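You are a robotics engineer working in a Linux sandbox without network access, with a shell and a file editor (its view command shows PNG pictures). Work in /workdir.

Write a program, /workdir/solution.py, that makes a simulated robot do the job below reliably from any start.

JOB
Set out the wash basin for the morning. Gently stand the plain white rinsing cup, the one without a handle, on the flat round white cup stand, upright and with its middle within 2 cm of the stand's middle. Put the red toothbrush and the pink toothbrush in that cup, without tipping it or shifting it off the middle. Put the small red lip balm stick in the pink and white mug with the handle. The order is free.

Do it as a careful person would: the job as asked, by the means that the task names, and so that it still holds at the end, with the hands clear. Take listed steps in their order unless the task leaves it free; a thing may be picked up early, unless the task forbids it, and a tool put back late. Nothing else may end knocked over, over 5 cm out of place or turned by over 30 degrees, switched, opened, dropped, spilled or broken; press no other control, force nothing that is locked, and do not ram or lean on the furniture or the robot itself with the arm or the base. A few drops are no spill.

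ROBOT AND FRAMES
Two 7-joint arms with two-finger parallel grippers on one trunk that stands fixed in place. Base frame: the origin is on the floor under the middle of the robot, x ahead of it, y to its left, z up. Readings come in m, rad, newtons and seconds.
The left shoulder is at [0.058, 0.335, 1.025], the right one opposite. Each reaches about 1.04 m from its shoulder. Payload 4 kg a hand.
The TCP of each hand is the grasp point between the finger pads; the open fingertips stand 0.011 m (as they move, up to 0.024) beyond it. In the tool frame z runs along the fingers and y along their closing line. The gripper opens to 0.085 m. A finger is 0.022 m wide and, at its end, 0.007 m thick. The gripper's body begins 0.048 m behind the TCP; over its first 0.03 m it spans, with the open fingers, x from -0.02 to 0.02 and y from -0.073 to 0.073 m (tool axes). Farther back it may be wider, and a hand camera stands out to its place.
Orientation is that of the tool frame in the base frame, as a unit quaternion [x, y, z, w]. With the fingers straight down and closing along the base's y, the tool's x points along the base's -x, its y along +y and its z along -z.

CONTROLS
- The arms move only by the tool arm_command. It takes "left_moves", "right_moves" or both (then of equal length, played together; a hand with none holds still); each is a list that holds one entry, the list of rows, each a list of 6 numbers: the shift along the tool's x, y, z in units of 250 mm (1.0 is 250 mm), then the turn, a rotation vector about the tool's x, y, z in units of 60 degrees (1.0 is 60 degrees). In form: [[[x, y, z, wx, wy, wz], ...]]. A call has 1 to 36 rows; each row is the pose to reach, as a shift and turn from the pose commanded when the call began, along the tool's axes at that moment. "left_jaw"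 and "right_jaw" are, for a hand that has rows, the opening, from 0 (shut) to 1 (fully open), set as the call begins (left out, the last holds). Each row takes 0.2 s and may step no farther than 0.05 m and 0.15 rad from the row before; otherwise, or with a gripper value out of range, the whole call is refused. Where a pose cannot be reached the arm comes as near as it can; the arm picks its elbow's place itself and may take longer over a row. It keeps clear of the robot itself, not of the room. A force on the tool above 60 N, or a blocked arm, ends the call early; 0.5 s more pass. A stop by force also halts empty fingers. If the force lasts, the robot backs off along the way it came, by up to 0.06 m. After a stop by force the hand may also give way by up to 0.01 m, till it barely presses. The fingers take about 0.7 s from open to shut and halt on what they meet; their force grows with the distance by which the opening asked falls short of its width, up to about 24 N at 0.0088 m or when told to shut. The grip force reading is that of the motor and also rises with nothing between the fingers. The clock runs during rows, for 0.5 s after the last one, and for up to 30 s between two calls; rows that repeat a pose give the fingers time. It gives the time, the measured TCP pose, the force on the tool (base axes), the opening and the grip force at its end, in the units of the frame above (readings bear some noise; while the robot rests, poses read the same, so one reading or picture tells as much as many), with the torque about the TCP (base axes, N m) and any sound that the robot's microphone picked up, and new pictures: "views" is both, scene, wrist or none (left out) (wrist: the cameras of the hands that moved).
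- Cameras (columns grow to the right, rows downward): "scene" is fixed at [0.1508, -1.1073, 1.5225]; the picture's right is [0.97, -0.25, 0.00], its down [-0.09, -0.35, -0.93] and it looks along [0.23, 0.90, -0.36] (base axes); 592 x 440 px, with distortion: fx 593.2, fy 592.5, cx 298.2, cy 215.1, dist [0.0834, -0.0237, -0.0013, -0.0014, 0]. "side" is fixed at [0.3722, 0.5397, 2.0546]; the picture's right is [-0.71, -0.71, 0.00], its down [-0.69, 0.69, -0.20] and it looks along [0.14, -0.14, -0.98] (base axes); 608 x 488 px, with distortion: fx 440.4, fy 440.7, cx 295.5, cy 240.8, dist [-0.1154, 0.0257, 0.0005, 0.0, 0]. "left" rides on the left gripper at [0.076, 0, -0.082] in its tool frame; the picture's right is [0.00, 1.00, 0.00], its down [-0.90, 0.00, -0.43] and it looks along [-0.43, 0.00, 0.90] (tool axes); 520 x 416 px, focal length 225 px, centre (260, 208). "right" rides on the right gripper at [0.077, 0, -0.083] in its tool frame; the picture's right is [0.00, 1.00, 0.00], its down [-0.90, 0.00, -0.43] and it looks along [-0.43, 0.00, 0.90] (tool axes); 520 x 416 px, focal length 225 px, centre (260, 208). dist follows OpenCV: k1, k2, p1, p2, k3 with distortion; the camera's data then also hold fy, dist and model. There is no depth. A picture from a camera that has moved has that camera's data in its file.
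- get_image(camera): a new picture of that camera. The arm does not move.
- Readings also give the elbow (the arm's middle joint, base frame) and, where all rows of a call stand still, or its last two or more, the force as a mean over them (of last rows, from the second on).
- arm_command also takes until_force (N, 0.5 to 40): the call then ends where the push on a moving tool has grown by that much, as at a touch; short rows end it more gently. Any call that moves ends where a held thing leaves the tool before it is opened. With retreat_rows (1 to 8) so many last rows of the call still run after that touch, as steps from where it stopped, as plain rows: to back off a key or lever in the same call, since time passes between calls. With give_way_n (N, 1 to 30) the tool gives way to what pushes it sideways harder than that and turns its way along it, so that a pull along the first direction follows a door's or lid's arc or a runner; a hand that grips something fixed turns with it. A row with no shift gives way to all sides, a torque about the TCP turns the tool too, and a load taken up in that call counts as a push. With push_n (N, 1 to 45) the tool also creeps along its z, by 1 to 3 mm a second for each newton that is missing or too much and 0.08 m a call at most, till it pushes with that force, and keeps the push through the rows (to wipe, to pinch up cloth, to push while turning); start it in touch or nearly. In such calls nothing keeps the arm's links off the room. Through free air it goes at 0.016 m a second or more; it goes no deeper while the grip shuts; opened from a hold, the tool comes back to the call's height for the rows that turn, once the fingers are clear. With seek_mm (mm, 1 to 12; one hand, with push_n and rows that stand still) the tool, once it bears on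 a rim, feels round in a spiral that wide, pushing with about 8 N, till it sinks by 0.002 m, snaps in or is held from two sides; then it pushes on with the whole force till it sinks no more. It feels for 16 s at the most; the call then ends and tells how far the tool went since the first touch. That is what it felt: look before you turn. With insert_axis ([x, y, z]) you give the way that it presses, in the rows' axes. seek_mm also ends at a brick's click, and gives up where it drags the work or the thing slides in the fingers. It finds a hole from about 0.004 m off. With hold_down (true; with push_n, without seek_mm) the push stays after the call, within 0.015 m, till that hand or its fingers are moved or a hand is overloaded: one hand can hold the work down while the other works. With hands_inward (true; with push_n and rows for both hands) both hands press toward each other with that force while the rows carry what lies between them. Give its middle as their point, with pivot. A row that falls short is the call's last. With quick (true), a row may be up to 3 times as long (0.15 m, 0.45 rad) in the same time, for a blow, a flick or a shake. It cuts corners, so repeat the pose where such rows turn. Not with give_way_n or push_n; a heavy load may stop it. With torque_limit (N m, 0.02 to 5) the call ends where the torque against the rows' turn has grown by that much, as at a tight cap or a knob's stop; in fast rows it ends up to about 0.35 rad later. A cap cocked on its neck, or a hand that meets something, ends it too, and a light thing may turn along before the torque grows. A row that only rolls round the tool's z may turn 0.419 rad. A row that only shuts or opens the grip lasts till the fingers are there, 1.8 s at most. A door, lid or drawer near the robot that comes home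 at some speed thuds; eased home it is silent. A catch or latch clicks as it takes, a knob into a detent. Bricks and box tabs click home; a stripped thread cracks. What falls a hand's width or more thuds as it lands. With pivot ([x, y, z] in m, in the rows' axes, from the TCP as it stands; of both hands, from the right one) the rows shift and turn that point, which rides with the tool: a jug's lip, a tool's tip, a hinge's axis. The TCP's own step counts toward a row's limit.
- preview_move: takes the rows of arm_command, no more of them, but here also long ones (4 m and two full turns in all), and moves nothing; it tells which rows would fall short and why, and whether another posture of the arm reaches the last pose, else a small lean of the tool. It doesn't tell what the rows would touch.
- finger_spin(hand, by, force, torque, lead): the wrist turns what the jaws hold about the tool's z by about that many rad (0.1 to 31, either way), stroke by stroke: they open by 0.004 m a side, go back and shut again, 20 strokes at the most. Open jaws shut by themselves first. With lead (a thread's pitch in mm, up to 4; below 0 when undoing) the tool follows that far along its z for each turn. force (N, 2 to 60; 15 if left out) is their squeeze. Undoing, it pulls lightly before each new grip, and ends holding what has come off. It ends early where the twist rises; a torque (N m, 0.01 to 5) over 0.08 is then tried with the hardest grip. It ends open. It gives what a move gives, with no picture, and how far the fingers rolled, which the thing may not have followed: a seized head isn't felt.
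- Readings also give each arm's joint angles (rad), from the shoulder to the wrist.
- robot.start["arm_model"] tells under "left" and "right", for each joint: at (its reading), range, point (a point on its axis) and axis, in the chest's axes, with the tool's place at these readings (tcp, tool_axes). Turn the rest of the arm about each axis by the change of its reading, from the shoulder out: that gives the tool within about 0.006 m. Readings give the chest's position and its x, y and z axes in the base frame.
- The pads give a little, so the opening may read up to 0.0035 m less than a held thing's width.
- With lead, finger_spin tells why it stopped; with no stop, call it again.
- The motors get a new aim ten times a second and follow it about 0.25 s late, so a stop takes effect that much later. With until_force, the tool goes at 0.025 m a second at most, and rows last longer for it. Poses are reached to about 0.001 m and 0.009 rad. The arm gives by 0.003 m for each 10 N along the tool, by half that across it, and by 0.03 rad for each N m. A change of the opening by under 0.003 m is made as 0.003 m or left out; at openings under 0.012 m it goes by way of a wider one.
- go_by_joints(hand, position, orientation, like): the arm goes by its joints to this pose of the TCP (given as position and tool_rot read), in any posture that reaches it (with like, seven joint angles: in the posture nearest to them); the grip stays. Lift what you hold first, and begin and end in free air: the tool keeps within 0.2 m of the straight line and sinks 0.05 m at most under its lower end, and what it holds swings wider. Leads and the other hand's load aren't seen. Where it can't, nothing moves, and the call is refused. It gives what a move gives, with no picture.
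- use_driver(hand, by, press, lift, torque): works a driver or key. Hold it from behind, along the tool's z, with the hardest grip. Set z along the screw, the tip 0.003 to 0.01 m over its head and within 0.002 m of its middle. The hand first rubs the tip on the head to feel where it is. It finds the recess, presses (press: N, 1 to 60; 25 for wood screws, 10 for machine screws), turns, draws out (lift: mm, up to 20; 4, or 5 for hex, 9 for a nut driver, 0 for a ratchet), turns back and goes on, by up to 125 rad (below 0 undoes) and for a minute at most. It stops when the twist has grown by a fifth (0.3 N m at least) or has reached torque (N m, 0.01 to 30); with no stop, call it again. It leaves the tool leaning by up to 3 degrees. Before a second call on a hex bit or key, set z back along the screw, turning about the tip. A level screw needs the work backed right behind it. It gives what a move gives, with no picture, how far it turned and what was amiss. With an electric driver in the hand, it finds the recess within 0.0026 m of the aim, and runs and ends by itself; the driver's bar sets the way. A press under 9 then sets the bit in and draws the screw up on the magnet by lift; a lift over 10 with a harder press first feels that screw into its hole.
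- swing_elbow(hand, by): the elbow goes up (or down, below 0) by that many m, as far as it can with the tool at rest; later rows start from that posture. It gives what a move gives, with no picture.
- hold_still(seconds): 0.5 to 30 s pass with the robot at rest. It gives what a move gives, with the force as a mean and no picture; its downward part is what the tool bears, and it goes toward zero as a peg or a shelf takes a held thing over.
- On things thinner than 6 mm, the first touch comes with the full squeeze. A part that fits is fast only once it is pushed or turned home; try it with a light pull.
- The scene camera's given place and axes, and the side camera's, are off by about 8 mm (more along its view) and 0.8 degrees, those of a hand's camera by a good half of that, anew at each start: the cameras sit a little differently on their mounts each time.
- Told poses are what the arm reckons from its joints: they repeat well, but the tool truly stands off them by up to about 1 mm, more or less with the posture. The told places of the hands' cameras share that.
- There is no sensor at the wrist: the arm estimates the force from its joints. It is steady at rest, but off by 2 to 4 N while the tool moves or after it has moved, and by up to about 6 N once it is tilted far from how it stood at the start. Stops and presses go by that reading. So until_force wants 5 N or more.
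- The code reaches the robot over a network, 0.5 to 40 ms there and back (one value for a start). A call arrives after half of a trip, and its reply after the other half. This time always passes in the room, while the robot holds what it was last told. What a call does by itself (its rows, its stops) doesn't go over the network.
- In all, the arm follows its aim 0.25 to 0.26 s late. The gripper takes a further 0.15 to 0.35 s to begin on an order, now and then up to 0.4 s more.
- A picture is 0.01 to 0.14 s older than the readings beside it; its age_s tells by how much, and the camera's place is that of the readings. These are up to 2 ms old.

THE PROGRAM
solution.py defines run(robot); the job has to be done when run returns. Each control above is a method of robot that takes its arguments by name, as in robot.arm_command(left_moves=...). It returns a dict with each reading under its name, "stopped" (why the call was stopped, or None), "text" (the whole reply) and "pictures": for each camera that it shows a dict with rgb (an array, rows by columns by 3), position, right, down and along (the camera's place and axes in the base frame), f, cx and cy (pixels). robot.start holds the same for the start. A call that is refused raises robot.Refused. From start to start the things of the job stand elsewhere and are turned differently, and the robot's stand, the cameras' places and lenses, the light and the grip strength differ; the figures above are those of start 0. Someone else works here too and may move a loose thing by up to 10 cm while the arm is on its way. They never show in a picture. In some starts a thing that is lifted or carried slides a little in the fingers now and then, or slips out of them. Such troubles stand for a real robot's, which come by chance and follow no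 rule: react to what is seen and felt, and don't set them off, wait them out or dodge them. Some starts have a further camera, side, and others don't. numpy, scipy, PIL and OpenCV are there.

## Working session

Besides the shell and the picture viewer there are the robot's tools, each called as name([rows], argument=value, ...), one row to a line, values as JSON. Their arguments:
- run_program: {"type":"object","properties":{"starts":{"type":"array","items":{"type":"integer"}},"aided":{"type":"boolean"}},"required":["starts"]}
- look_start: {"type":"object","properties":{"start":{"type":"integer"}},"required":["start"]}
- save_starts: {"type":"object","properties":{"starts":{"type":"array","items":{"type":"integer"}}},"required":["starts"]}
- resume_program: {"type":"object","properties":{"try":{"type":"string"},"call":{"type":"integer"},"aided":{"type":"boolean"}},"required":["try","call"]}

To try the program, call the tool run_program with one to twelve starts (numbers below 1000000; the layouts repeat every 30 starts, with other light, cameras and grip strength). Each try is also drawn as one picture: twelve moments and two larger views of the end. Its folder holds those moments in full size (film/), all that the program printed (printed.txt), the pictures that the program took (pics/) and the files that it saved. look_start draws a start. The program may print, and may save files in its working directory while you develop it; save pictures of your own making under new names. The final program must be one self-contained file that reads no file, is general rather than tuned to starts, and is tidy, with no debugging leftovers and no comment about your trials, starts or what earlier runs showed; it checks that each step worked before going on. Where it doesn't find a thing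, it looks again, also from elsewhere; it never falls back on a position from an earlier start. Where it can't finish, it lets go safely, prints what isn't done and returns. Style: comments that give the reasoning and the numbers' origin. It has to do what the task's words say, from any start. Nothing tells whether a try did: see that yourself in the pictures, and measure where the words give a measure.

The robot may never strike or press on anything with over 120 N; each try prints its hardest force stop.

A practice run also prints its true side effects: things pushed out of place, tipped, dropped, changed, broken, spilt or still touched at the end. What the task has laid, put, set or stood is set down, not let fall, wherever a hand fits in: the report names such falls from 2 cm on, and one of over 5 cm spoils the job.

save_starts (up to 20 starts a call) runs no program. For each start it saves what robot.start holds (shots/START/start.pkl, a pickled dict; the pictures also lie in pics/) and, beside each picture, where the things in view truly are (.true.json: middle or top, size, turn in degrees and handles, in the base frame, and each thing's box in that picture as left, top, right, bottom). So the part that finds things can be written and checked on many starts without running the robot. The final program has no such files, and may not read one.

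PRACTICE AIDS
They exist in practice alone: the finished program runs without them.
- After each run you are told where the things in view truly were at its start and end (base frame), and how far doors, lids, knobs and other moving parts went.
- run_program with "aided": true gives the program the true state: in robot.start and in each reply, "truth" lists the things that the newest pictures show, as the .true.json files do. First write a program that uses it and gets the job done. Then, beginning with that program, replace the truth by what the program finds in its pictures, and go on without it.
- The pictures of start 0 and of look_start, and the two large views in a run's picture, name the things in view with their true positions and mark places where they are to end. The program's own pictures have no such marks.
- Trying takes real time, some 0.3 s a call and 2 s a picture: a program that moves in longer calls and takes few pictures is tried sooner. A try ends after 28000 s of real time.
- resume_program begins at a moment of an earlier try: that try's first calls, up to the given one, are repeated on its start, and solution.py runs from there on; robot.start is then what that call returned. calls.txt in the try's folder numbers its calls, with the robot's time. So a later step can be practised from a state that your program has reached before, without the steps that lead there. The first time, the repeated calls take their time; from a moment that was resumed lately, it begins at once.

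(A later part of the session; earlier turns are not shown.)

run_program(starts=[205,207,210,211,213,215,217,219,220,221,223,230], aided=false)

```text
start 205: the program ran to its end; ended at 238 s after 119 calls; force stops 0; side effects: none; picture: runs/018_start205/film.png
truly, at the start (base frame, m): rinsing cup middle [0.919, 0.135, 0.833], turned -45.0 degrees; cup stand middle [0.765, 0.122, 0.796], turned -148.0 degrees; toothbrush middle [0.902, 0.23, 0.885], turned 55.0 degrees; toothbrush middle [0.895, 0.323, 0.875], turned -45.0 degrees; lip balm stick middle [0.479, 0.854, 0.824], turned 172.0 degrees; gargling mug middle [0.282, 0.569, 0.82], turned -16.0 degrees; mirror heater switch middle [0.583, 0.765, 1.179], turned to -10.0 degrees (shut -10.0, open 10.0); mirror light switch middle [0.583, 0.765, 1.214], turned to -10.0 degrees (shut -10.0, open 10.0); soap bar middle [0.543, 0.755, 0.802], turned -25.0 degrees; drain knob middle [0.768, 0.628, 0.878], slid to -0.0 (shut 0.0, open 0.024); left mirror door middle [0.47, 0.851, 1.429], turned to 12.6 degrees (shut 0.0, open 100.0); hand towel middle [0.809, 0.002, 1.028], its own corners [[0.826, 0.062, 0.791], [0.757, -0.043, 0.771], [0.763, -0.049, 0.836], [0.862, 0.037, 0.842]], 5% lying open
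truly, at the end (base frame, m): rinsing cup middle [0.756, 0.118, 0.845], turned -47.0 degrees; cup stand middle [0.765, 0.122, 0.796], turned -148.0 degrees; toothbrush middle [0.782, 0.109, 0.882], turned 65.0 degrees; toothbrush middle [0.766, 0.139, 0.884], turned -32.0 degrees; lip balm stick middle [0.269, 0.572, 0.828], turned -113.0 degrees; gargling mug middle [0.282, 0.569, 0.82], turned -16.0 degrees; hand towel middle [0.809, 0.002, 1.028], its own corners [[0.826, 0.062, 0.791], [0.757, -0.043, 0.771], [0.763, -0.049, 0.836], [0.862, 0.037, 0.842]], 5% lying open; toothbrush middle [0.918, 0.303, 0.875], turned 15.0 degrees; white toothbrush stand middle [0.899, 0.232, 0.812], turned -35.0 degrees; toothpaste tube middle [0.95, 0.217, 0.867], turned -55.0 degrees; clear toothbrush stand middle [0.907, 0.316, 0.82], turned -45.0 degrees; toothbrush middle [1.018, 0.244, 0.885], turned -5.0 degrees; basin tap middle [0.959, 0.429, 0.917], turned to -0.0 degrees (shut 0.0, open 28.0); tall toothbrush stand middle [1.018, 0.248, 0.825], turned -45.0 degrees; scalp brush middle [1.071, 0.344, 0.968], turned -45.0 degrees; drain knob middle [0.768, 0.628, 0.878], slid to -0.0 (shut 0.0, open 0.024)
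truly, parts that move: mirror heater switch turns from -10 (shut) to 10 (open) degrees: -10 at the start, -10 to -10 on the way, -10 at the end; mirror light switch turns from -10 (shut) to 10 (open) degrees: -10 at the start, -10 to -10 on the way, -10 at the end; drain knob slides from 0 (shut) to 24 (open) mm: -0 at the start, -0 to -0 on the way, -0 at the end; left mirror door turns from 0 (shut) to 100 (open) degrees: 12.6 at the start, 12.6 to 12.6 on the way, 12.6 at the end; pop-up plug slides from 0 (shut) to 12 (open) mm: 12 at the start, 12 to 12 on the way, 12 at the end; basin tap turns from 0 (shut) to 28 (open) degrees: -0 at the start, -0 to -0 on the way, -0 at the end; washer power button slides from 0 (shut) to 3 (open) mm: -0 at the start, -0 to -0 on the way, -0 at the end; washer start button slides from 0 (shut) to 3 (open) mm: -0 at the start, -0 to -0 on the way, -0 at the end

start 207: the program ran to its end; ended at 209 s after 107 calls; force stops 0; side effects: none; picture: runs/018_start207/film.png
truly, at the start (base frame, m): rinsing cup middle [0.919, 0.134, 0.833], turned -45.0 degrees; cup stand middle [0.774, 0.112, 0.796], turned 35.0 degrees; toothbrush middle [0.902, 0.23, 0.885], turned 55.0 degrees; toothbrush middle [0.896, 0.323, 0.875], turned -45.0 degrees; lip balm stick middle [0.44, 0.704, 0.824], turned -7.0 degrees; gargling mug middle [0.267, 0.762, 0.82], turned -125.0 degrees; mirror heater switch middle [0.583, 0.764, 1.179], turned to -10.0 degrees (shut -10.0, open 10.0); rolled hand towel middle [0.616, -0.728, 0.875], turned -41.0 degrees; mirror light switch middle [0.583, 0.764, 1.214], turned to -10.0 degrees (shut -10.0, open 10.0); hot towel cabinet door middle [0.801, -0.687, 0.993], turned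 to 0.0 degrees (shut 0.0, open 100.0); rolled hand towel middle [0.661, -0.767, 0.875], turned -41.0 degrees; bamboo tray middle [0.661, -0.767, 0.859], turned -41.0 degrees; hot towel cabinet middle [0.877, -0.608, 0.965], turned -45.0 degrees; soap bar middle [0.543, 0.755, 0.802], turned -25.0 degrees; rolled hand towel middle [0.706, -0.807, 0.875], turned -41.0 degrees; drain knob middle [0.769, 0.627, 0.878], slid to -0.0 (shut 0.0, open 0.024)
truly, at the end (base frame, m): rinsing cup middle [0.78, 0.116, 0.845], turned -47.0 degrees; cup stand middle [0.774, 0.112, 0.796], turned 35.0 degrees; toothbrush middle [0.805, 0.106, 0.882], turned 71.0 degrees; toothbrush middle [0.792, 0.136, 0.884], turned -35.0 degrees; lip balm stick middle [0.275, 0.77, 0.828], turned 18.0 degrees; gargling mug middle [0.267, 0.762, 0.82], turned -125.0 degrees; hand towel middle [0.809, 0.002, 1.028], its own corners [[0.826, 0.061, 0.791], [0.757, -0.043, 0.771], [0.763, -0.05, 0.836], [0.862, 0.037, 0.842]], 5% lying open; toothbrush middle [0.918, 0.303, 0.875], turned 15.0 degrees; white toothbrush stand middle [0.899, 0.232, 0.812], turned -35.0 degrees; toothpaste tube middle [0.95, 0.217, 0.867], turned -55.0 degrees; clear toothbrush stand middle [0.907, 0.316, 0.82], turned -45.0 degrees; rolled hand towel middle [0.616, -0.728, 0.875], turned -41.0 degrees; toothbrush middle [1.018, 0.244, 0.885], turned -5.0 degrees; basin tap middle [0.959, 0.429, 0.917], turned to -0.0 degrees (shut 0.0, open 28.0); hot towel cabinet door middle [0.801, -0.687, 0.993], turned to 0.0 degrees (shut 0.0, open 100.0); rolled hand towel middle [0.661, -0.767, 0.875], turned -41.0 degrees
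truly, parts that move: mirror heater switch turns from -10 (shut) to 10 (open) degrees: -10 at the start, -10 to -10 on the way, -10 at the end; mirror light switch turns from -10 (shut) to 10 (open) degrees: -10 at the start, -10 to -10 on the way, -10 at the end; hot towel cabinet door turns from 0 (shut) to 100 (open) degrees: 0 at the start, 0 to 0 on the way, 0 at the end; drain knob slides from 0 (shut) to 24 (open) mm: -0 at the start, -0 to -0 on the way, -0 at the end; pop-up plug slides from 0 (shut) to 12 (open) mm: 12 at the start, 12 to 12 on the way, 12 at the end; basin tap turns from 0 (shut) to 28 (open) degrees: -0 at the start, -0 to -0 on the way, -0 at the end; washer power button slides from 0 (shut) to 3 (open) mm: -0 at the start, -0 to -0 on the way, -0 at the end

start 210: the program ran to its end; ended at 249 s after 122 calls; force stops 0; side effects: none; picture: runs/018_start210/film.png
truly, at the start (base frame, m): rinsing cup middle [0.837, 0.186, 0.833], turned 52.0 degrees; cup stand middle [0.779, 0.102, 0.796], turned -45.0 degrees; toothbrush middle [0.902, 0.23, 0.885], turned 55.0 degrees; toothbrush middle [0.896, 0.323, 0.875], turned -45.0 degrees; lip balm stick middle [0.393, 0.86, 0.824], turned -59.0 degrees; gargling mug middle [0.366, 0.699, 0.82], turned 92.0 degrees; mirror heater switch middle [0.583, 0.764, 1.179], turned to -10.0 degrees (shut -10.0, open 10.0); mirror light switch middle [0.583, 0.764, 1.214], turned to -10.0 degrees (shut -10.0, open 10.0); hand towel middle [0.809, 0.002, 1.028], its own corners [[0.826, 0.061, 0.791], [0.757, -0.043, 0.771], [0.763, -0.05, 0.836], [0.862, 0.037, 0.842]], 5% lying open
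truly, at the end (base frame, m): rinsing cup middle [0.786, 0.095, 0.845], turned 49.0 degrees; cup stand middle [0.779, 0.102, 0.796], turned -45.0 degrees; toothbrush middle [0.813, 0.098, 0.883], turned 73.0 degrees; toothbrush middle [0.797, 0.07, 0.883], turned -56.0 degrees; lip balm stick middle [0.367, 0.689, 0.828], turned -64.0 degrees; gargling mug middle [0.366, 0.699, 0.82], turned 92.0 degrees; hand towel middle [0.809, 0.002, 1.028], its own corners [[0.826, 0.061, 0.791], [0.757, -0.043, 0.771], [0.763, -0.049, 0.836], [0.862, 0.037, 0.842]], 5% lying open; toothbrush middle [0.918, 0.303, 0.875], turned 15.0 degrees; white toothbrush stand middle [0.899, 0.232, 0.812], turned -35.0 degrees; toothpaste tube middle [0.95, 0.217, 0.867], turned -55.0 degrees; clear toothbrush stand middle [0.907, 0.316, 0.82], turned -45.0 degrees; toothbrush middle [1.018, 0.244, 0.885], turned -5.0 degrees; basin tap middle [0.959, 0.429, 0.917], turned to -0.0 degrees (shut 0.0, open 28.0); tall toothbrush stand middle [1.018, 0.247, 0.825], turned -45.0 degrees; scalp brush middle [1.072, 0.344, 0.968], turned -45.0 degrees; drain knob middle [0.769, 0.627, 0.878], slid to -0.0 (shut 0.0, open 0.024)
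truly, parts that move: mirror heater switch turns from -10 (shut) to 10 (open) degrees: -10 at the start, -10 to -10 on the way, -10 at the end; mirror light switch turns from -10 (shut) to 10 (open) degrees: -10 at the start, -10 to -10 on the way, -10 at the end; basin tap turns from 0 (shut) to 28 (open) degrees: -0 at the start, -0 to -0 on the way, -0 at the end; drain knob slides from 0 (shut) to 24 (open) mm: -0 at the start, -0 to -0 on the way, -0 at the end; pop-up plug slides from 0 (shut) to 12 (open) mm: 12 at the start, 12 to 12 on the way, 12 at the end; right vanity door turns from 0 (shut) to 86 (open) degrees: 0 at the start, 0 to 0 on the way, 0 at the end; washer power button slides from 0 (shut) to 3 (open) mm: -0 at the start, -0 to -0 on the way, -0 at the end
Setback with the rinsing cup: the arm took another posture

start 211: the program ran to its end; ended at 238 s after 119 calls; force stops 0; side effects: none; picture: runs/018_start211/film.png
truly, at the start (base frame, m): rinsing cup middle [0.919, 0.134, 0.833], turned -45.0 degrees; cup stand middle [0.779, 0.102, 0.796], turned -45.0 degrees; toothbrush middle [0.902, 0.23, 0.885], turned 55.0 degrees; toothbrush middle [0.896, 0.323, 0.875], turned -45.0 degrees; lip balm stick middle [0.516, 0.846, 0.824], turned -46.0 degrees; gargling mug middle [0.385, 0.824, 0.82], turned 159.0 degrees; rolled hand towel middle [0.616, -0.728, 0.875], turned -41.0 degrees; mirror heater switch middle [0.583, 0.764, 1.179], turned to -10.0 degrees (shut -10.0, open 10.0); mirror light switch middle [0.583, 0.764, 1.214], turned to -10.0 degrees (shut -10.0, open 10.0); hot towel cabinet door middle [0.801, -0.687, 0.993], turned to 0.0 degrees (shut 0.0, open 100.0); rolled hand towel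 middle [0.661, -0.767, 0.875], turned -41.0 degrees; bamboo tray middle [0.661, -0.767, 0.859], turned -41.0 degrees; hot towel cabinet middle [0.877, -0.608, 0.965], turned -45.0 degrees; baby oil bottle middle [0.545, 0.868, 1.19], turned -46.0 degrees; baby oil flip cap middle [0.544, 0.868, 1.256], turned to -0.0 degrees (shut 0.0, open 150.0); rolled hand towel middle [0.706, -0.807, 0.875], turned -41.0 degrees
truly, at the end (base frame, m): rinsing cup middle [0.785, 0.096, 0.845], turned -46.0 degrees; cup stand middle [0.779, 0.102, 0.796], turned -45.0 degrees; toothbrush middle [0.812, 0.1, 0.882], turned 101.0 degrees; toothbrush middle [0.784, 0.118, 0.884], turned 4.0 degrees; lip balm stick middle [0.396, 0.821, 0.828], turned -12.0 degrees; gargling mug middle [0.385, 0.824, 0.82], turned 159.0 degrees; hand towel middle [0.808, 0.002, 1.028], its own corners [[0.826, 0.061, 0.791], [0.757, -0.043, 0.771], [0.762, -0.05, 0.837], [0.859, 0.037, 0.841]], 5% lying open; toothbrush middle [0.918, 0.303, 0.875], turned 15.0 degrees; white toothbrush stand middle [0.899, 0.232, 0.812], turned -35.0 degrees; toothpaste tube middle [0.95, 0.217, 0.867], turned -55.0 degrees; clear toothbrush stand middle [0.907, 0.316, 0.82], turned -45.0 degrees; rolled hand towel middle [0.616, -0.728, 0.875], turned -41.0 degrees; toothbrush middle [1.018, 0.244, 0.885], turned -5.0 degrees; basin tap middle [0.959, 0.429, 0.917], turned to -0.0 degrees (shut 0.0, open 28.0); hot towel cabinet door middle [0.801, -0.687, 0.993], turned to 0.0 degrees (shut 0.0, open 100.0); rolled hand towel middle [0.661, -0.767, 0.875], turned -41.0 degrees
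truly, parts that move: mirror heater switch turns from -10 (shut) to 10 (open) degrees: -10 at the start, -10 to -10 on the way, -10 at the end; mirror light switch turns from -10 (shut) to 10 (open) degrees: -10 at the start, -10 to -10 on the way, -10 at the end; hot towel cabinet door turns from 0 (shut) to 100 (open) degrees: 0 at the start, 0 to 0 on the way, 0 at the end; baby oil flip cap turns from 0 (shut) to 150 (open) degrees: -0 at the start, -0 to -0 on the way, -0 at the end; drain knob slides from 0 (shut) to 24 (open) mm: -0 at the start, -0 to -0 on the way, -0 at the end; pop-up plug slides from 0 (shut) to 12 (open) mm: 12 at the start, 12 to 12 on the way, 12 at the end; basin tap turns from 0 (shut) to 28 (open) degrees: -0 at the start, -0 to -0 on the way, -0 at the end; skin milk flip cap turns from 0 (shut) to 150 (open) degrees: -0 at the start, -0 to -0 on the way, -0 at the end

start 213: the program ran to its end; ended at 205 s after 106 calls; force stops 0; side effects: none; picture: runs/018_start213/film.png
truly, at the start (base frame, m): rinsing cup middle [0.908, 0.125, 0.833], turned -132.0 degrees; cup stand middle [0.765, 0.137, 0.796], turned 53.0 degrees; toothbrush middle [0.902, 0.23, 0.885], turned 55.0 degrees; toothbrush middle [0.895, 0.323, 0.875], turned -45.0 degrees; lip balm stick middle [0.452, 0.779, 0.824], turned -105.0 degrees; gargling mug middle [0.324, 0.632, 0.82], turned -33.0 degrees; mirror heater switch middle [0.583, 0.765, 1.179], turned to -10.0 degrees (shut -10.0, open 10.0); mirror light switch middle [0.583, 0.765, 1.214], turned to -10.0 degrees (shut -10.0, open 10.0); soap bar middle [0.543, 0.755, 0.802], turned -25.0 degrees; rolled hand towel middle [0.616, -0.728, 0.875], turned -41.0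 degrees
truly, at the end (base frame, m): rinsing cup middle [0.769, 0.144, 0.845], turned -128.0 degrees; cup stand middle [0.765, 0.137, 0.796], turned 53.0 degrees; toothbrush middle [0.795, 0.134, 0.882], turned 70.0 degrees; toothbrush middle [0.781, 0.163, 0.884], turned -36.0 degrees; lip balm stick middle [0.315, 0.639, 0.828], turned -65.0 degrees; gargling mug middle [0.324, 0.632, 0.82], turned -33.0 degrees; hand towel middle [0.809, 0.002, 1.028], its own corners [[0.826, 0.062, 0.791], [0.757, -0.043, 0.771], [0.763, -0.049, 0.836], [0.862, 0.037, 0.842]], 5% lying open; toothbrush middle [0.918, 0.303, 0.875], turned 15.0 degrees; white toothbrush stand middle [0.899, 0.232, 0.812], turned -35.0 degrees; toothpaste tube middle [0.95, 0.217, 0.867], turned -55.0 degrees; clear toothbrush stand middle [0.907, 0.316, 0.82], turned -45.0 degrees; toothbrush middle [1.018, 0.244, 0.885], turned -5.0 degrees; basin tap middle [0.959, 0.429, 0.917], turned to -0.0 degrees (shut 0.0, open 28.0); tall toothbrush stand middle [1.018, 0.248, 0.825], turned -45.0 degrees; scalp brush middle [1.071, 0.344, 0.968], turned -45.0 degrees; drain knob middle [0.768, 0.628, 0.878], slid to -0.0 (shut 0.0, open 0.024)
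truly, parts that move: mirror heater switch turns from -10 (shut) to 10 (open) degrees: -10 at the start, -10 to -10 on the way, -10 at the end; mirror light switch turns from -10 (shut) to 10 (open) degrees: -10 at the start, -10 to -10 on the way, -10 at the end; drain knob slides from 0 (shut) to 24 (open) mm: -0 at the start, -0 to -0 on the way, -0 at the end; pop-up plug slides from 0 (shut) to 12 (open) mm: 12 at the start, 12 to 12 on the way, 12 at the end; basin tap turns from 0 (shut) to 28 (open) degrees: -0 at the start, -0 to -0 on the way, -0 at the end; washer power button slides from 0 (shut) to 3 (open) mm: -0 at the start, -0 to -0 on the way, -0 at the end; washer start button slides from 0 (shut) to 3 (open) mm: -0 at the start, -0 to -0 on the way, -0 at the end

start 215: the program ran to its end; ended at 224 s after 115 calls; force stops 0; side effects: none; picture: runs/018_start215/film.png
truly, at the start (base frame, m): rinsing cup middle [0.919, 0.134, 0.833], turned -45.0 degrees; cup stand middle [0.748, 0.108, 0.796], turned 48.0 degrees; toothbrush middle [0.902, 0.23, 0.885], turned 55.0 degrees; toothbrush middle [0.896, 0.323, 0.875], turned -45.0 degrees; lip balm stick middle [0.427, 0.716, 0.824], turned 173.0 degrees; gargling mug middle [0.292, 0.591, 0.82], turned -110.0 degrees; mirror heater switch middle [0.583, 0.764, 1.179], turned to -10.0 degrees (shut -10.0, open 10.0); mirror light switch middle [0.583, 0.764, 1.214], turned to -10.0 degrees (shut -10.0, open 10.0); baby oil bottle middle [0.545, 0.868, 1.19], turned -46.0 degrees; soap bar middle [0.543, 0.755, 0.802], turned -25.0 degrees; skin milk bottle middle [0.507, 0.913, 1.188], turned -48.0 degrees; drain knob middle [0.769, 0.627, 0.878], slid to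 -0.0 (shut 0.0, open 0.024); hand towel middle [0.809, 0.002, 1.028], its own corners [[0.826, 0.061, 0.791], [0.757, -0.043, 0.771], [0.763, -0.05, 0.836], [0.862, 0.037, 0.842]], 5% lying open; left mirror door middle [0.471, 0.851, 1.429], turned to 12.6 degrees (shut 0.0, open 100.0)
truly, at the end (base frame, m): rinsing cup middle [0.753, 0.116, 0.845], turned -43.0 degrees; cup stand middle [0.748, 0.108, 0.796], turned 48.0 degrees; toothbrush middle [0.778, 0.107, 0.882], turned 68.0 degrees; toothbrush middle [0.766, 0.135, 0.884], turned -43.0 degrees; lip balm stick middle [0.296, 0.602, 0.828], turned -157.0 degrees; gargling mug middle [0.292, 0.591, 0.82], turned -110.0 degrees; hand towel middle [0.809, 0.002, 1.028], its own corners [[0.826, 0.061, 0.791], [0.757, -0.043, 0.771], [0.763, -0.05, 0.836], [0.862, 0.037, 0.842]], 5% lying open; toothbrush middle [0.918, 0.303, 0.875], turned 15.0 degrees; white toothbrush stand middle [0.899, 0.232, 0.812], turned -35.0 degrees; toothpaste tube middle [0.95, 0.217, 0.867], turned -55.0 degrees; clear toothbrush stand middle [0.907, 0.316, 0.82], turned -45.0 degrees; toothbrush middle [1.018, 0.244, 0.885], turned -5.0 degrees; basin tap middle [0.959, 0.429, 0.917], turned to -0.0 degrees (shut 0.0, open 28.0); tall toothbrush stand middle [1.018, 0.247, 0.825], turned -45.0 degrees; scalp brush middle [1.072, 0.344, 0.968], turned -45.0 degrees; drain knob middle [0.769, 0.627, 0.878], slid to -0.0 (shut 0.0, open 0.024)
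truly, parts that move: mirror heater switch turns from -10 (shut) to 10 (open) degrees: -10 at the start, -10 to -10 on the way, -10 at the end; mirror light switch turns from -10 (shut) to 10 (open) degrees: -10 at the start, -10 to -10 on the way, -10 at the end; drain knob slides from 0 (shut) to 24 (open) mm: -0 at the start, -0 to -0 on the way, -0 at the end; left mirror door turns from 0 (shut) to 100 (open) degrees: 12.6 at the start, 12.6 to 12.6 on the way, 12.6 at the end; pop-up plug slides from 0 (shut) to 12 (open) mm: 12 at the start, 12 to 12 on the way, 12 at the end; basin tap turns from 0 (shut) to 28 (open) degrees: -0 at the start, -0 to -0 on the way, -0 at the end; right vanity door turns from 0 (shut) to 86 (open) degrees: 0 at the start, 0 to 0 on the way, 0 at the end
Setback with the rinsing cup: the rinsing cup is no longer where it was

start 217: the program ran to its end; ended at 213 s after 104 calls; force stops 0; side effects: none; picture: runs/018_start217/film.png
truly, at the start (base frame, m): rinsing cup middle [0.932, 0.116, 0.833], turned -137.0 degrees; cup stand middle [0.779, 0.102, 0.796], turned -45.0 degrees; toothbrush middle [0.902, 0.23, 0.885], turned 55.0 degrees; toothbrush middle [0.895, 0.323, 0.875], turned -45.0 degrees; lip balm stick middle [0.384, 0.697, 0.824], turned -125.0 degrees; gargling mug middle [0.302, 0.732, 0.82], turned -68.0 degrees; mirror heater switch middle [0.583, 0.765, 1.179], turned to -10.0 degrees (shut -10.0, open 10.0); mirror light switch middle [0.583, 0.765, 1.214], turned to -10.0 degrees (shut -10.0, open 10.0); hand towel middle [0.809, 0.002, 1.028], its own corners [[0.826, 0.062, 0.791], [0.757, -0.043, 0.771], [0.763, -0.049, 0.836], [0.862, 0.037, 0.842]], 5% lying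 open
truly, at the end (base frame, m): rinsing cup middle [0.786, 0.096, 0.845], turned -136.0 degrees; cup stand middle [0.779, 0.102, 0.796], turned -45.0 degrees; toothbrush middle [0.813, 0.094, 0.882], turned 82.0 degrees; toothbrush middle [0.79, 0.07, 0.883], turned -68.0 degrees; lip balm stick middle [0.299, 0.743, 0.828], turned -115.0 degrees; gargling mug middle [0.302, 0.732, 0.82], turned -68.0 degrees; hand towel middle [0.808, 0.002, 1.028], its own corners [[0.826, 0.062, 0.791], [0.757, -0.043, 0.771], [0.762, -0.05, 0.837], [0.86, 0.037, 0.841]], 5% lying open; toothbrush middle [0.918, 0.303, 0.875], turned 15.0 degrees; white toothbrush stand middle [0.899, 0.232, 0.812], turned -35.0 degrees; toothpaste tube middle [0.95, 0.217, 0.867], turned -55.0 degrees; clear toothbrush stand middle [0.907, 0.316, 0.82], turned -45.0 degrees; toothbrush middle [1.018, 0.244, 0.885], turned -5.0 degrees; basin tap middle [0.959, 0.429, 0.917], turned to -0.0 degrees (shut 0.0, open 28.0); tall toothbrush stand middle [1.018, 0.248, 0.825], turned -45.0 degrees; scalp brush middle [1.071, 0.344, 0.968], turned -45.0 degrees; drain knob middle [0.768, 0.628, 0.878], slid to -0.0 (shut 0.0, open 0.024)
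truly, parts that move: mirror heater switch turns from -10 (shut) to 10 (open) degrees: -10 at the start, -10 to -10 on the way, -10 at the end; mirror light switch turns from -10 (shut) to 10 (open) degrees: -10 at the start, -10 to -10 on the way, -10 at the end; drain knob slides from 0 (shut) to 24 (open) mm: -0 at the start, -0 to -0 on the way, -0 at the end; basin tap turns from 0 (shut) to 28 (open) degrees: -0 at the start, -0 to -0 on the way, -0 at the end; pop-up plug slides from 0 (shut) to 12 (open) mm: 12 at the start, 12 to 12 on the way, 12 at the end; right vanity door turns from 0 (shut) to 86 (open) degrees: 0 at the start, 0 to 0 on the way, 0 at the end; washer power button slides from 0 (shut) to 3 (open) mm: -0 at the start, -0 to -0 on the way, -0 at the end; washer start button slides from 0 (shut) to 3 (open) mm: -0 at the start, -0 to -0 on the way, -0 at the end

start 219: the program ran to its end; ended at 229 s after 114 calls; force stops 0; side effects: none; picture: runs/018_start219/film.png
truly, at the start (base frame, m): rinsing cup middle [0.926, 0.121, 0.833], turned -166.0 degrees; cup stand middle [0.779, 0.102, 0.796], turned -45.0 degrees; toothbrush middle [0.902, 0.23, 0.885], turned 55.0 degrees; toothbrush middle [0.895, 0.323, 0.875], turned -45.0 degrees; lip balm stick middle [0.358, 0.638, 0.824], turned -101.0 degrees; gargling mug middle [0.245, 0.689, 0.82], turned -80.0 degrees; hand towel middle [0.809, 0.002, 1.028], its own corners [[0.826, 0.062, 0.791], [0.757, -0.043, 0.771], [0.763, -0.049, 0.836], [0.862, 0.037, 0.842]], 5% lying open
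truly, at the end (base frame, m): rinsing cup middle [0.786, 0.095, 0.845], turned -160.0 degrees; cup stand middle [0.779, 0.102, 0.796], turned -45.0 degrees; toothbrush middle [0.813, 0.1, 0.882], turned 96.0 degrees; toothbrush middle [0.793, 0.069, 0.883], turned -56.0 degrees; lip balm stick middle [0.243, 0.7, 0.828], turned -76.0 degrees; gargling mug middle [0.245, 0.689, 0.82], turned -80.0 degrees; hand towel middle [0.808, 0.002, 1.028], its own corners [[0.826, 0.062, 0.791], [0.757, -0.043, 0.771], [0.762, -0.049, 0.837], [0.86, 0.038, 0.841]], 5% lying open; toothbrush middle [0.918, 0.303, 0.875], turned 15.0 degrees; white toothbrush stand middle [0.899, 0.232, 0.812], turned -35.0 degrees; toothpaste tube middle [0.95, 0.217, 0.867], turned -55.0 degrees; clear toothbrush stand middle [0.907, 0.316, 0.82], turned -45.0 degrees; toothbrush middle [1.018, 0.244, 0.885], turned -5.0 degrees; basin tap middle [0.959, 0.429, 0.917], turned to -0.0 degrees (shut 0.0, open 28.0); tall toothbrush stand middle [1.018, 0.248, 0.825], turned -45.0 degrees; scalp brush middle [1.071, 0.344, 0.968], turned -45.0 degrees; drain knob middle [0.768, 0.628, 0.878], slid to -0.0 (shut 0.0, open 0.024)
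truly, parts that move: basin tap turns from 0 (shut) to 28 (open) degrees: -0 at the start, -0 to -0 on the way, -0 at the end; drain knob slides from 0 (shut) to 24 (open) mm: -0 at the start, -0 to -0 on the way, -0 at the end; right vanity door turns from 0 (shut) to 86 (open) degrees: 0 at the start, 0 to 0 on the way, 0 at the end; pop-up plug slides from 0 (shut) to 12 (open) mm: 12 at the start, 12 to 12 on the way, 12 at the end; mirror heater switch turns from -10 (shut) to 10 (open) degrees: -10 at the start, -10 to -10 on the way, -10 at the end; mirror light switch turns from -10 (shut) to 10 (open) degrees: -10 at the start, -10 to -10 on the way, -10 at the end

start 220: the program ran to its end; ended at 211 s after 109 calls; force stops 0; side effects: none; picture: runs/018_start220/film.png
truly, at the start (base frame, m): rinsing cup middle [0.695, -0.605, 0.833], turned -90.0 degrees; cup stand middle [0.603, -0.505, 0.796], turned 180.0 degrees; toothbrush middle [0.751, -0.525, 0.885], turned 10.0 degrees; toothbrush middle [0.811, -0.455, 0.875], turned -90.0 degrees; lip balm stick middle [0.853, 0.2, 0.824], turned 140.0 degrees; gargling mug middle [0.749, 0.263, 0.82], turned 7.0 degrees; hand towel middle [0.523, -0.62, 1.028], its own corners [[0.577, -0.591, 0.791], [0.455, -0.616, 0.771], [0.455, -0.625, 0.836], [0.586, -0.633, 0.842]], 5% lying open; mirror heater switch middle [0.903, 0.078, 1.179], turned to -10.0 degrees (shut -10.0, open 10.0); mirror light switch middle [0.903, 0.078, 1.214], turned to -10.0 degrees (shut -10.0, open 10.0); soap bar middle [0.868, 0.1, 0.802], turned -70.0 degrees
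truly, at the end (base frame, m): rinsing cup middle [0.591, -0.504, 0.845], turned -94.0 degrees; cup stand middle [0.604, -0.505, 0.796], turned 179.0 degrees; toothbrush middle [0.612, -0.524, 0.884], turned 45.0 degrees; toothbrush middle [0.601, -0.489, 0.878], turned 8.0 degrees; lip balm stick middle [0.737, 0.262, 0.828], turned 135.0 degrees; gargling mug middle [0.749, 0.263, 0.82], turned 7.0 degrees; washer power button middle [0.324, 0.442, 0.98], slid to -0.0 (shut 0.0, open 0.003); tissue box middle [0.501, 0.532, 1.038], turned -76.0 degrees; flat tray middle [0.501, 0.537, 1.043], turned -76.0 degrees; hand towel middle [0.523, -0.62, 1.028], its own corners [[0.577, -0.591, 0.791], [0.455, -0.616, 0.771], [0.455, -0.625, 0.836], [0.586, -0.633, 0.842]], 5% lying open; washer start button middle [0.324, 0.502, 0.98], slid to -0.0 (shut 0.0, open 0.003); toothbrush middle [0.814, -0.485, 0.875], turned -36.0 degrees; white toothbrush stand middle [0.75, -0.522, 0.812], turned -80.0 degrees; toothpaste tube middle [0.775, -0.568, 0.867], turned -100.0 degrees; clear toothbrush stand middle [0.815, -0.468, 0.82], turned -90.0 degrees; washer lint filter middle [0.68, 0.507, 0.999], turned -90.0 degrees
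truly, parts that move: mirror heater switch turns from -10 (shut) to 10 (open) degrees: -10 at the start, -10 to -10 on the way, -10 at the end; mirror light switch turns from -10 (shut) to 10 (open) degrees: -10 at the start, -10 to -10 on the way, -10 at the end; washer power button slides from 0 (shut) to 3 (open) mm: -0 at the start, -0 to -0 on the way, -0 at the end; washer start button slides from 0 (shut) to 3 (open) mm: -0 at the start, -0 to -0 on the way, -0 at the end; basin tap turns from 0 (shut) to 28 (open) degrees: -0 at the start, -0 to -0 on the way, -0 at the end; drain knob slides from 0 (shut) to 24 (open) mm: -0 at the start, -0 to -0 on the way, -0 at the end; pop-up plug slides from 0 (shut) to 12 (open) mm: 12 at the start, 12 to 12 on the way, 12 at the end

start 221: the program ran to its end; ended at 209 s after 104 calls; force stops 0; side effects: none; picture: runs/018_start221/film.png
truly, at the start (base frame, m): rinsing cup middle [0.695, -0.605, 0.833], turned -90.0 degrees; cup stand middle [0.573, -0.528, 0.796], turned -90.0 degrees; toothbrush middle [0.751, -0.525, 0.885], turned 10.0 degrees; toothbrush middle [0.811, -0.455, 0.875], turned -90.0 degrees; lip balm stick middle [0.672, 0.209, 0.824], turned -53.0 degrees; gargling mug middle [0.765, 0.224, 0.82], turned -110.0 degrees; hand towel middle [0.523, -0.62, 1.028], its own corners [[0.577, -0.591, 0.791], [0.455, -0.616, 0.771], [0.455, -0.625, 0.836], [0.586, -0.633, 0.842]], 5% lying open
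truly, at the end (base frame, m): rinsing cup middle [0.573, -0.536, 0.845], turned -91.0 degrees; cup stand middle [0.573, -0.528, 0.796], turned -90.0 degrees; toothbrush middle [0.595, -0.552, 0.882], turned 53.0 degrees; toothbrush middle [0.563, -0.56, 0.882], turned -109.0 degrees; lip balm stick middle [0.771, 0.234, 0.828], turned -53.0 degrees; gargling mug middle [0.765, 0.224, 0.82], turned -110.0 degrees; washer power button middle [0.324, 0.442, 0.98], slid to -0.0 (shut 0.0, open 0.003); tissue box middle [0.501, 0.532, 1.038], turned -76.0 degrees; flat tray middle [0.501, 0.537, 1.043], turned -76.0 degrees; hand towel middle [0.523, -0.62, 1.028], its own corners [[0.577, -0.591, 0.791], [0.455, -0.616, 0.771], [0.455, -0.625, 0.836], [0.586, -0.633, 0.842]], 5% lying open; toothbrush middle [0.813, -0.485, 0.875], turned -30.0 degrees; white toothbrush stand middle [0.75, -0.522, 0.812], turned -80.0 degrees; toothpaste tube middle [0.775, -0.568, 0.867], turned -100.0 degrees; clear toothbrush stand middle [0.815, -0.468, 0.82], turned -90.0 degrees; washer lint filter middle [0.68, 0.507, 0.999], turned -90.0 degrees; toothbrush middle [0.842, -0.597, 0.885], turned -50.0 degrees
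truly, parts that move: washer power button slides from 0 (shut) to 3 (open) mm: -0 at the start, -0 to -0 on the way, -0 at the end; basin tap turns from 0 (shut) to 28 (open) degrees: -0 at the start, -0 to -0 on the way, -0 at the end; mirror heater switch turns from -10 (shut) to 10 (open) degrees: -10 at the start, -10 to -10 on the way, -10 at the end; mirror light switch turns from -10 (shut) to 10 (open) degrees: -10 at the start, -10 to -10 on the way, -10 at the end; drain knob slides from 0 (shut) to 24 (open) mm: -0 at the start, -0 to -0 on the way, -0 at the end; pop-up plug slides from 0 (shut) to 12 (open) mm: 12 at the start, 12 to 12 on the way, 12 at the end

start 223: the program ran to its end; ended at 231 s after 113 calls; force stops 0; side effects: none; picture: runs/018_start223/film.png
truly, at the start (base frame, m): rinsing cup middle [0.745, -0.555, 0.833], turned -90.0 degrees; cup stand middle [0.607, -0.458, 0.796], turned 86.0 degrees; toothbrush middle [0.801, -0.475, 0.885], turned 10.0 degrees; toothbrush middle [0.861, -0.405, 0.875], turned -90.0 degrees; lip balm stick middle [0.936, 0.217, 0.824], turned -18.0 degrees; gargling mug middle [0.635, 0.323, 0.82], turned -97.0 degrees; hand towel middle [0.573, -0.57, 1.028], its own corners [[0.627, -0.541, 0.791], [0.505, -0.566, 0.771], [0.505, -0.575, 0.836], [0.636, -0.583, 0.842]], 5% lying open; mirror heater switch middle [0.953, 0.128, 1.179], turned to -10.0 degrees (shut -10.0, open 10.0)
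truly, at the end (base frame, m): rinsing cup middle [0.608, -0.448, 0.845], turned -91.0 degrees; cup stand middle [0.607, -0.458, 0.796], turned 86.0 degrees; toothbrush middle [0.625, -0.47, 0.882], turned 42.0 degrees; toothbrush middle [0.592, -0.471, 0.883], turned -110.0 degrees; lip balm stick middle [0.636, 0.335, 0.828], turned -3.0 degrees; gargling mug middle [0.635, 0.323, 0.82], turned -97.0 degrees; washer power button middle [0.374, 0.492, 0.98], slid to -0.0 (shut 0.0, open 0.003); hand towel middle [0.573, -0.57, 1.028], its own corners [[0.627, -0.541, 0.791], [0.505, -0.566, 0.771], [0.505, -0.575, 0.836], [0.636, -0.583, 0.842]], 5% lying open; washer start button middle [0.374, 0.552, 0.98], slid to -0.0 (shut 0.0, open 0.003); tissue box middle [0.551, 0.582, 1.038], turned -76.0 degrees; toothbrush middle [0.863, -0.435, 0.875], turned -30.0 degrees; white toothbrush stand middle [0.8, -0.472, 0.812], turned -80.0 degrees; flat tray middle [0.551, 0.587, 1.043], turned -76.0 degrees; washer course button middle [0.389, 0.607, 0.993], slid to -0.0 (shut 0.0, open 0.003); toothpaste tube middle [0.825, -0.518, 0.867], turned -100.0 degrees; clear toothbrush stand middle [0.865, -0.418, 0.82], turned -90.0 degrees
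truly, parts that move: mirror heater switch turns from -10 (shut) to 10 (open) degrees: -10 at the start, -10 to -10 on the way, -10 at the end; mirror light switch turns from -10 (shut) to 10 (open) degrees: -10 at the start, -10 to -10 on the way, -10 at the end; washer power button slides from 0 (shut) to 3 (open) mm: -0 at the start, -0 to -0 on the way, -0 at the end; washer start button slides from 0 (shut) to 3 (open) mm: -0 at the start, -0 to -0 on the way, -0 at the end; washer course button slides from 0 (shut) to 3 (open) mm: -0 at the start, -0 to -0 on the way, -0 at the end; washer dry button slides from 0 (shut) to 3 (open) mm: -0 at the start, -0 to -0 on the way, -0 at the end; basin tap turns from 0 (shut) to 28 (open) degrees: -0 at the start, -0 to -0 on the way, -0 at the end; drain knob slides from 0 (shut) to 24 (open) mm: -0 at the start, -0 to -0 on the way, -0 at the end

start 230: the program ran to its end; ended at 214 s after 108 calls; force stops 0; side effects: none; picture: runs/018_start230/film.png
truly, at the start (base frame, m): rinsing cup middle [0.795, -0.505, 0.833], turned -90.0 degrees; cup stand middle [0.671, -0.414, 0.796], turned 159.0 degrees; toothbrush middle [0.851, -0.426, 0.885], turned 10.0 degrees; toothbrush middle [0.911, -0.355, 0.875], turned -90.0 degrees; lip balm stick middle [0.871, 0.42, 0.824], turned -3.0 degrees; gargling mug middle [0.988, 0.311, 0.82], turned -176.0 degrees; hand towel middle [0.623, -0.521, 1.028], its own corners [[0.677, -0.491, 0.791], [0.555, -0.516, 0.771], [0.555, -0.525, 0.836], [0.686, -0.533, 0.842]], 5% lying open; hot towel cabinet door middle [0.13, -1.002, 0.993], turned to 0.0 degrees (shut 0.0, open 100.0); hot towel cabinet middle [0.24, -1.0, 0.965], turned -90.0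 degrees
truly, at the end (base frame, m): rinsing cup middle [0.663, -0.407, 0.845], turned -92.0 degrees; cup stand middle [0.671, -0.413, 0.796], turned 159.0 degrees; toothbrush middle [0.687, -0.422, 0.882], turned 55.0 degrees; toothbrush middle [0.658, -0.432, 0.881], turned -97.0 degrees; lip balm stick middle [0.999, 0.312, 0.828], turned -38.0 degrees; gargling mug middle [0.988, 0.311, 0.82], turned -176.0 degrees; hand towel middle [0.623, -0.521, 1.028], its own corners [[0.677, -0.491, 0.791], [0.555, -0.516, 0.771], [0.555, -0.525, 0.836], [0.686, -0.533, 0.842]], 5% lying open; washer power button middle [0.424, 0.542, 0.98], slid to -0.0 (shut 0.0, open 0.003); toothbrush middle [0.913, -0.385, 0.875], turned -30.0 degrees; white toothbrush stand middle [0.85, -0.422, 0.812], turned -80.0 degrees; washer start button middle [0.424, 0.602, 0.98], slid to -0.0 (shut 0.0, open 0.003); toothpaste tube middle [0.875, -0.468, 0.867], turned -100.0 degrees; clear toothbrush stand middle [0.915, -0.368, 0.82], turned -90.0 degrees; tissue box middle [0.601, 0.632, 1.038], turned -76.0 degrees; washer course button middle [0.44, 0.657, 0.993], slid to -0.0 (shut 0.0, open 0.003); toothbrush middle [0.942, -0.497, 0.885], turned -50.0 degrees
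truly, parts that move: hot towel cabinet door turns from 0 (shut) to 100 (open) degrees: 0 at the start, 0 to 0 on the way, 0 at the end; washer power button slides from 0 (shut) to 3 (open) mm: -0 at the start, -0 to -0 on the way, -0 at the end; washer start button slides from 0 (shut) to 3 (open) mm: -0 at the start, -0 to -0 on the way, -0 at the end; washer course button slides from 0 (shut) to 3 (open) mm: -0 at the start, -0 to -0 on the way, -0 at the end; washer dry button slides from 0 (shut) to 3 (open) mm: -0 at the start, -0 to -0 on the way, -0 at the end; basin tap turns from 0 (shut) to 28 (open) degrees: -0 at the start, -0 to -0 on the way, -0 at the end; drain knob slides from 0 (shut) to 24 (open) mm: -0 at the start, -0 to -0 on the way, -0 at the end; mirror heater switch turns from -10 (shut) to 10 (open) degrees: -10 at the start, -10 to -10 on the way, -10 at the end
```

```bash
cd /workdir && md5sum solution.py && python3 dev/ends.py 018 <<'EOF'
{205:((.756,.118),(.765,.122,-148),(.269,.572),(.282,.569,-16)),
207:((.78,.116),(.774,.112,35),(.275,.77),(.267,.762,-125)),
210:((.786,.095),(.779,.102,-45),(.367,.689),(.366,.699,92)),
211:((.785,.096),(.779,.102,-45),(.396,.821),(.385,.824,159)),
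213:((.769,.144),(.765,.137,53),(.315,.639),(.324,.632,-33)),
215:((.753,.116),(.748,.108,48),(.296,.602),(.292,.591,-110)),
217:((.786,.096),(.779,.102,-45),(.299,.743),(.302,.732,-68)),
219:((.786,.095),(.779,.102,-45),(.243,.7),(.245,.689,-80)),
220:((.591,-.504),(.604,-.505,179),(.737,.262),(.749,.263,7)),
221:((.573,-.536),(.573,-.528,-90),(.771,.234),(.765,.224,-110)),
223:((.608,-.448),(.607,-.458,86),(.636,.335),(.635,.323,-97)),
230:((.663,-.407),(.671,-.413,159),(.999,.312),(.988,.311,-176))}
EOF
cat dev/ends.py; ls runs | grep 018; ls runs/018_start215
```

```text
fd57a77cdf27248bc07446d959ad6209  solution.py
start cup-disc cup-toldmiddle balm-mug (mm), pictures
205 1.4 9.8 1.1 33
207 2.3 7.2 2.4 33
210 0.4 9.9 2.6 36
211 1.0 8.5 1.6 33
213 1.8 8.1 1.5 33
215 1.7 9.4 0.8 37
217 0.8 9.2 1.8 33
219 0.4 9.9 1.3 33
220 3.6 13.0 0.7 34
221 1.5 8.0 2.5 33
223 0.6 10.0 0.7 33
230 2.7 10.0 1.5 33
"ends.py RUN with D = {start: (cup xy, stand xy yaw, balm xy, mug xy yaw)} on stdin"
import glob, json, cv2, numpy as np, sys
run=sys.argv[1]; D=eval(sys.stdin.read())
d=lambda a:np.array([np.cos(np.radians(a)),np.sin(np.radians(a))]); n=lambda v:round(1000*np.linalg.norm(v),1)
def crop(s,p,half,maxd,N):
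    for f in sorted(glob.glob(f'runs/{run}_start{s}/pics/*_[lr]*.json'))[::-1]:
        c=json.load(open(f)); d=np.array(p)-c['position']; z=d@np.array(c['along'])
        if z<0.1 or np.linalg.norm(d)>maxd: continue
        u=c['cx']+c['f']*(d@np.array(c['right']))/z; v=c['cy']+c['f']*(d@np.array(c['down']))/z
        if not(60<u<460 and 30<v<300): continue
        im=cv2.imread(f[:-5]+'.png'); k=N/(2*half*c['f']/z)
        return cv2.warpAffine(im,np.array([[k,0,N/2-k*u],[0,k,N/2-k*v]]),(N,N),flags=cv2.INTER_CUBIC)
    return np.zeros((N,N,3),np.uint8)
t=[]
print('start cup-disc cup-toldmiddle balm-mug (mm), pictures')
for s,(c,st,b,m) in D.items():
    c=np.array(c); print(s,n(c-st[:2]-.0095*d(st[2])),n(c-st[:2]),n(np.array(b)-m[:2]+.0125*d(m[2])),len([f for f in glob.glob(f'runs/{run}_start{s}/pics/*.png') if '000_' not in f]))
    o=crop(s,(*c,.88),.125,.45,300); o[-100:,-100:]=crop(s,(*b,.83),.06,.45,100)
    cv2.putText(o,str(s),(4,16),0,.5,(0,255,255),1); t.append(o)
t+=[0*t[0]]*(-len(t)%4)
cv2.imwrite('/tmp/ends.png',np.vstack([np.hstack(t[i:i+4]) for i in range(0,len(t),4)]))
018_start205
018_start207
018_start210
018_start211
018_start213
018_start215
018_start217
018_start219
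018_start220
018_start221
018_start223
018_start230
calls.txt
film
film.png
pics
printed.txt
solution.py
```

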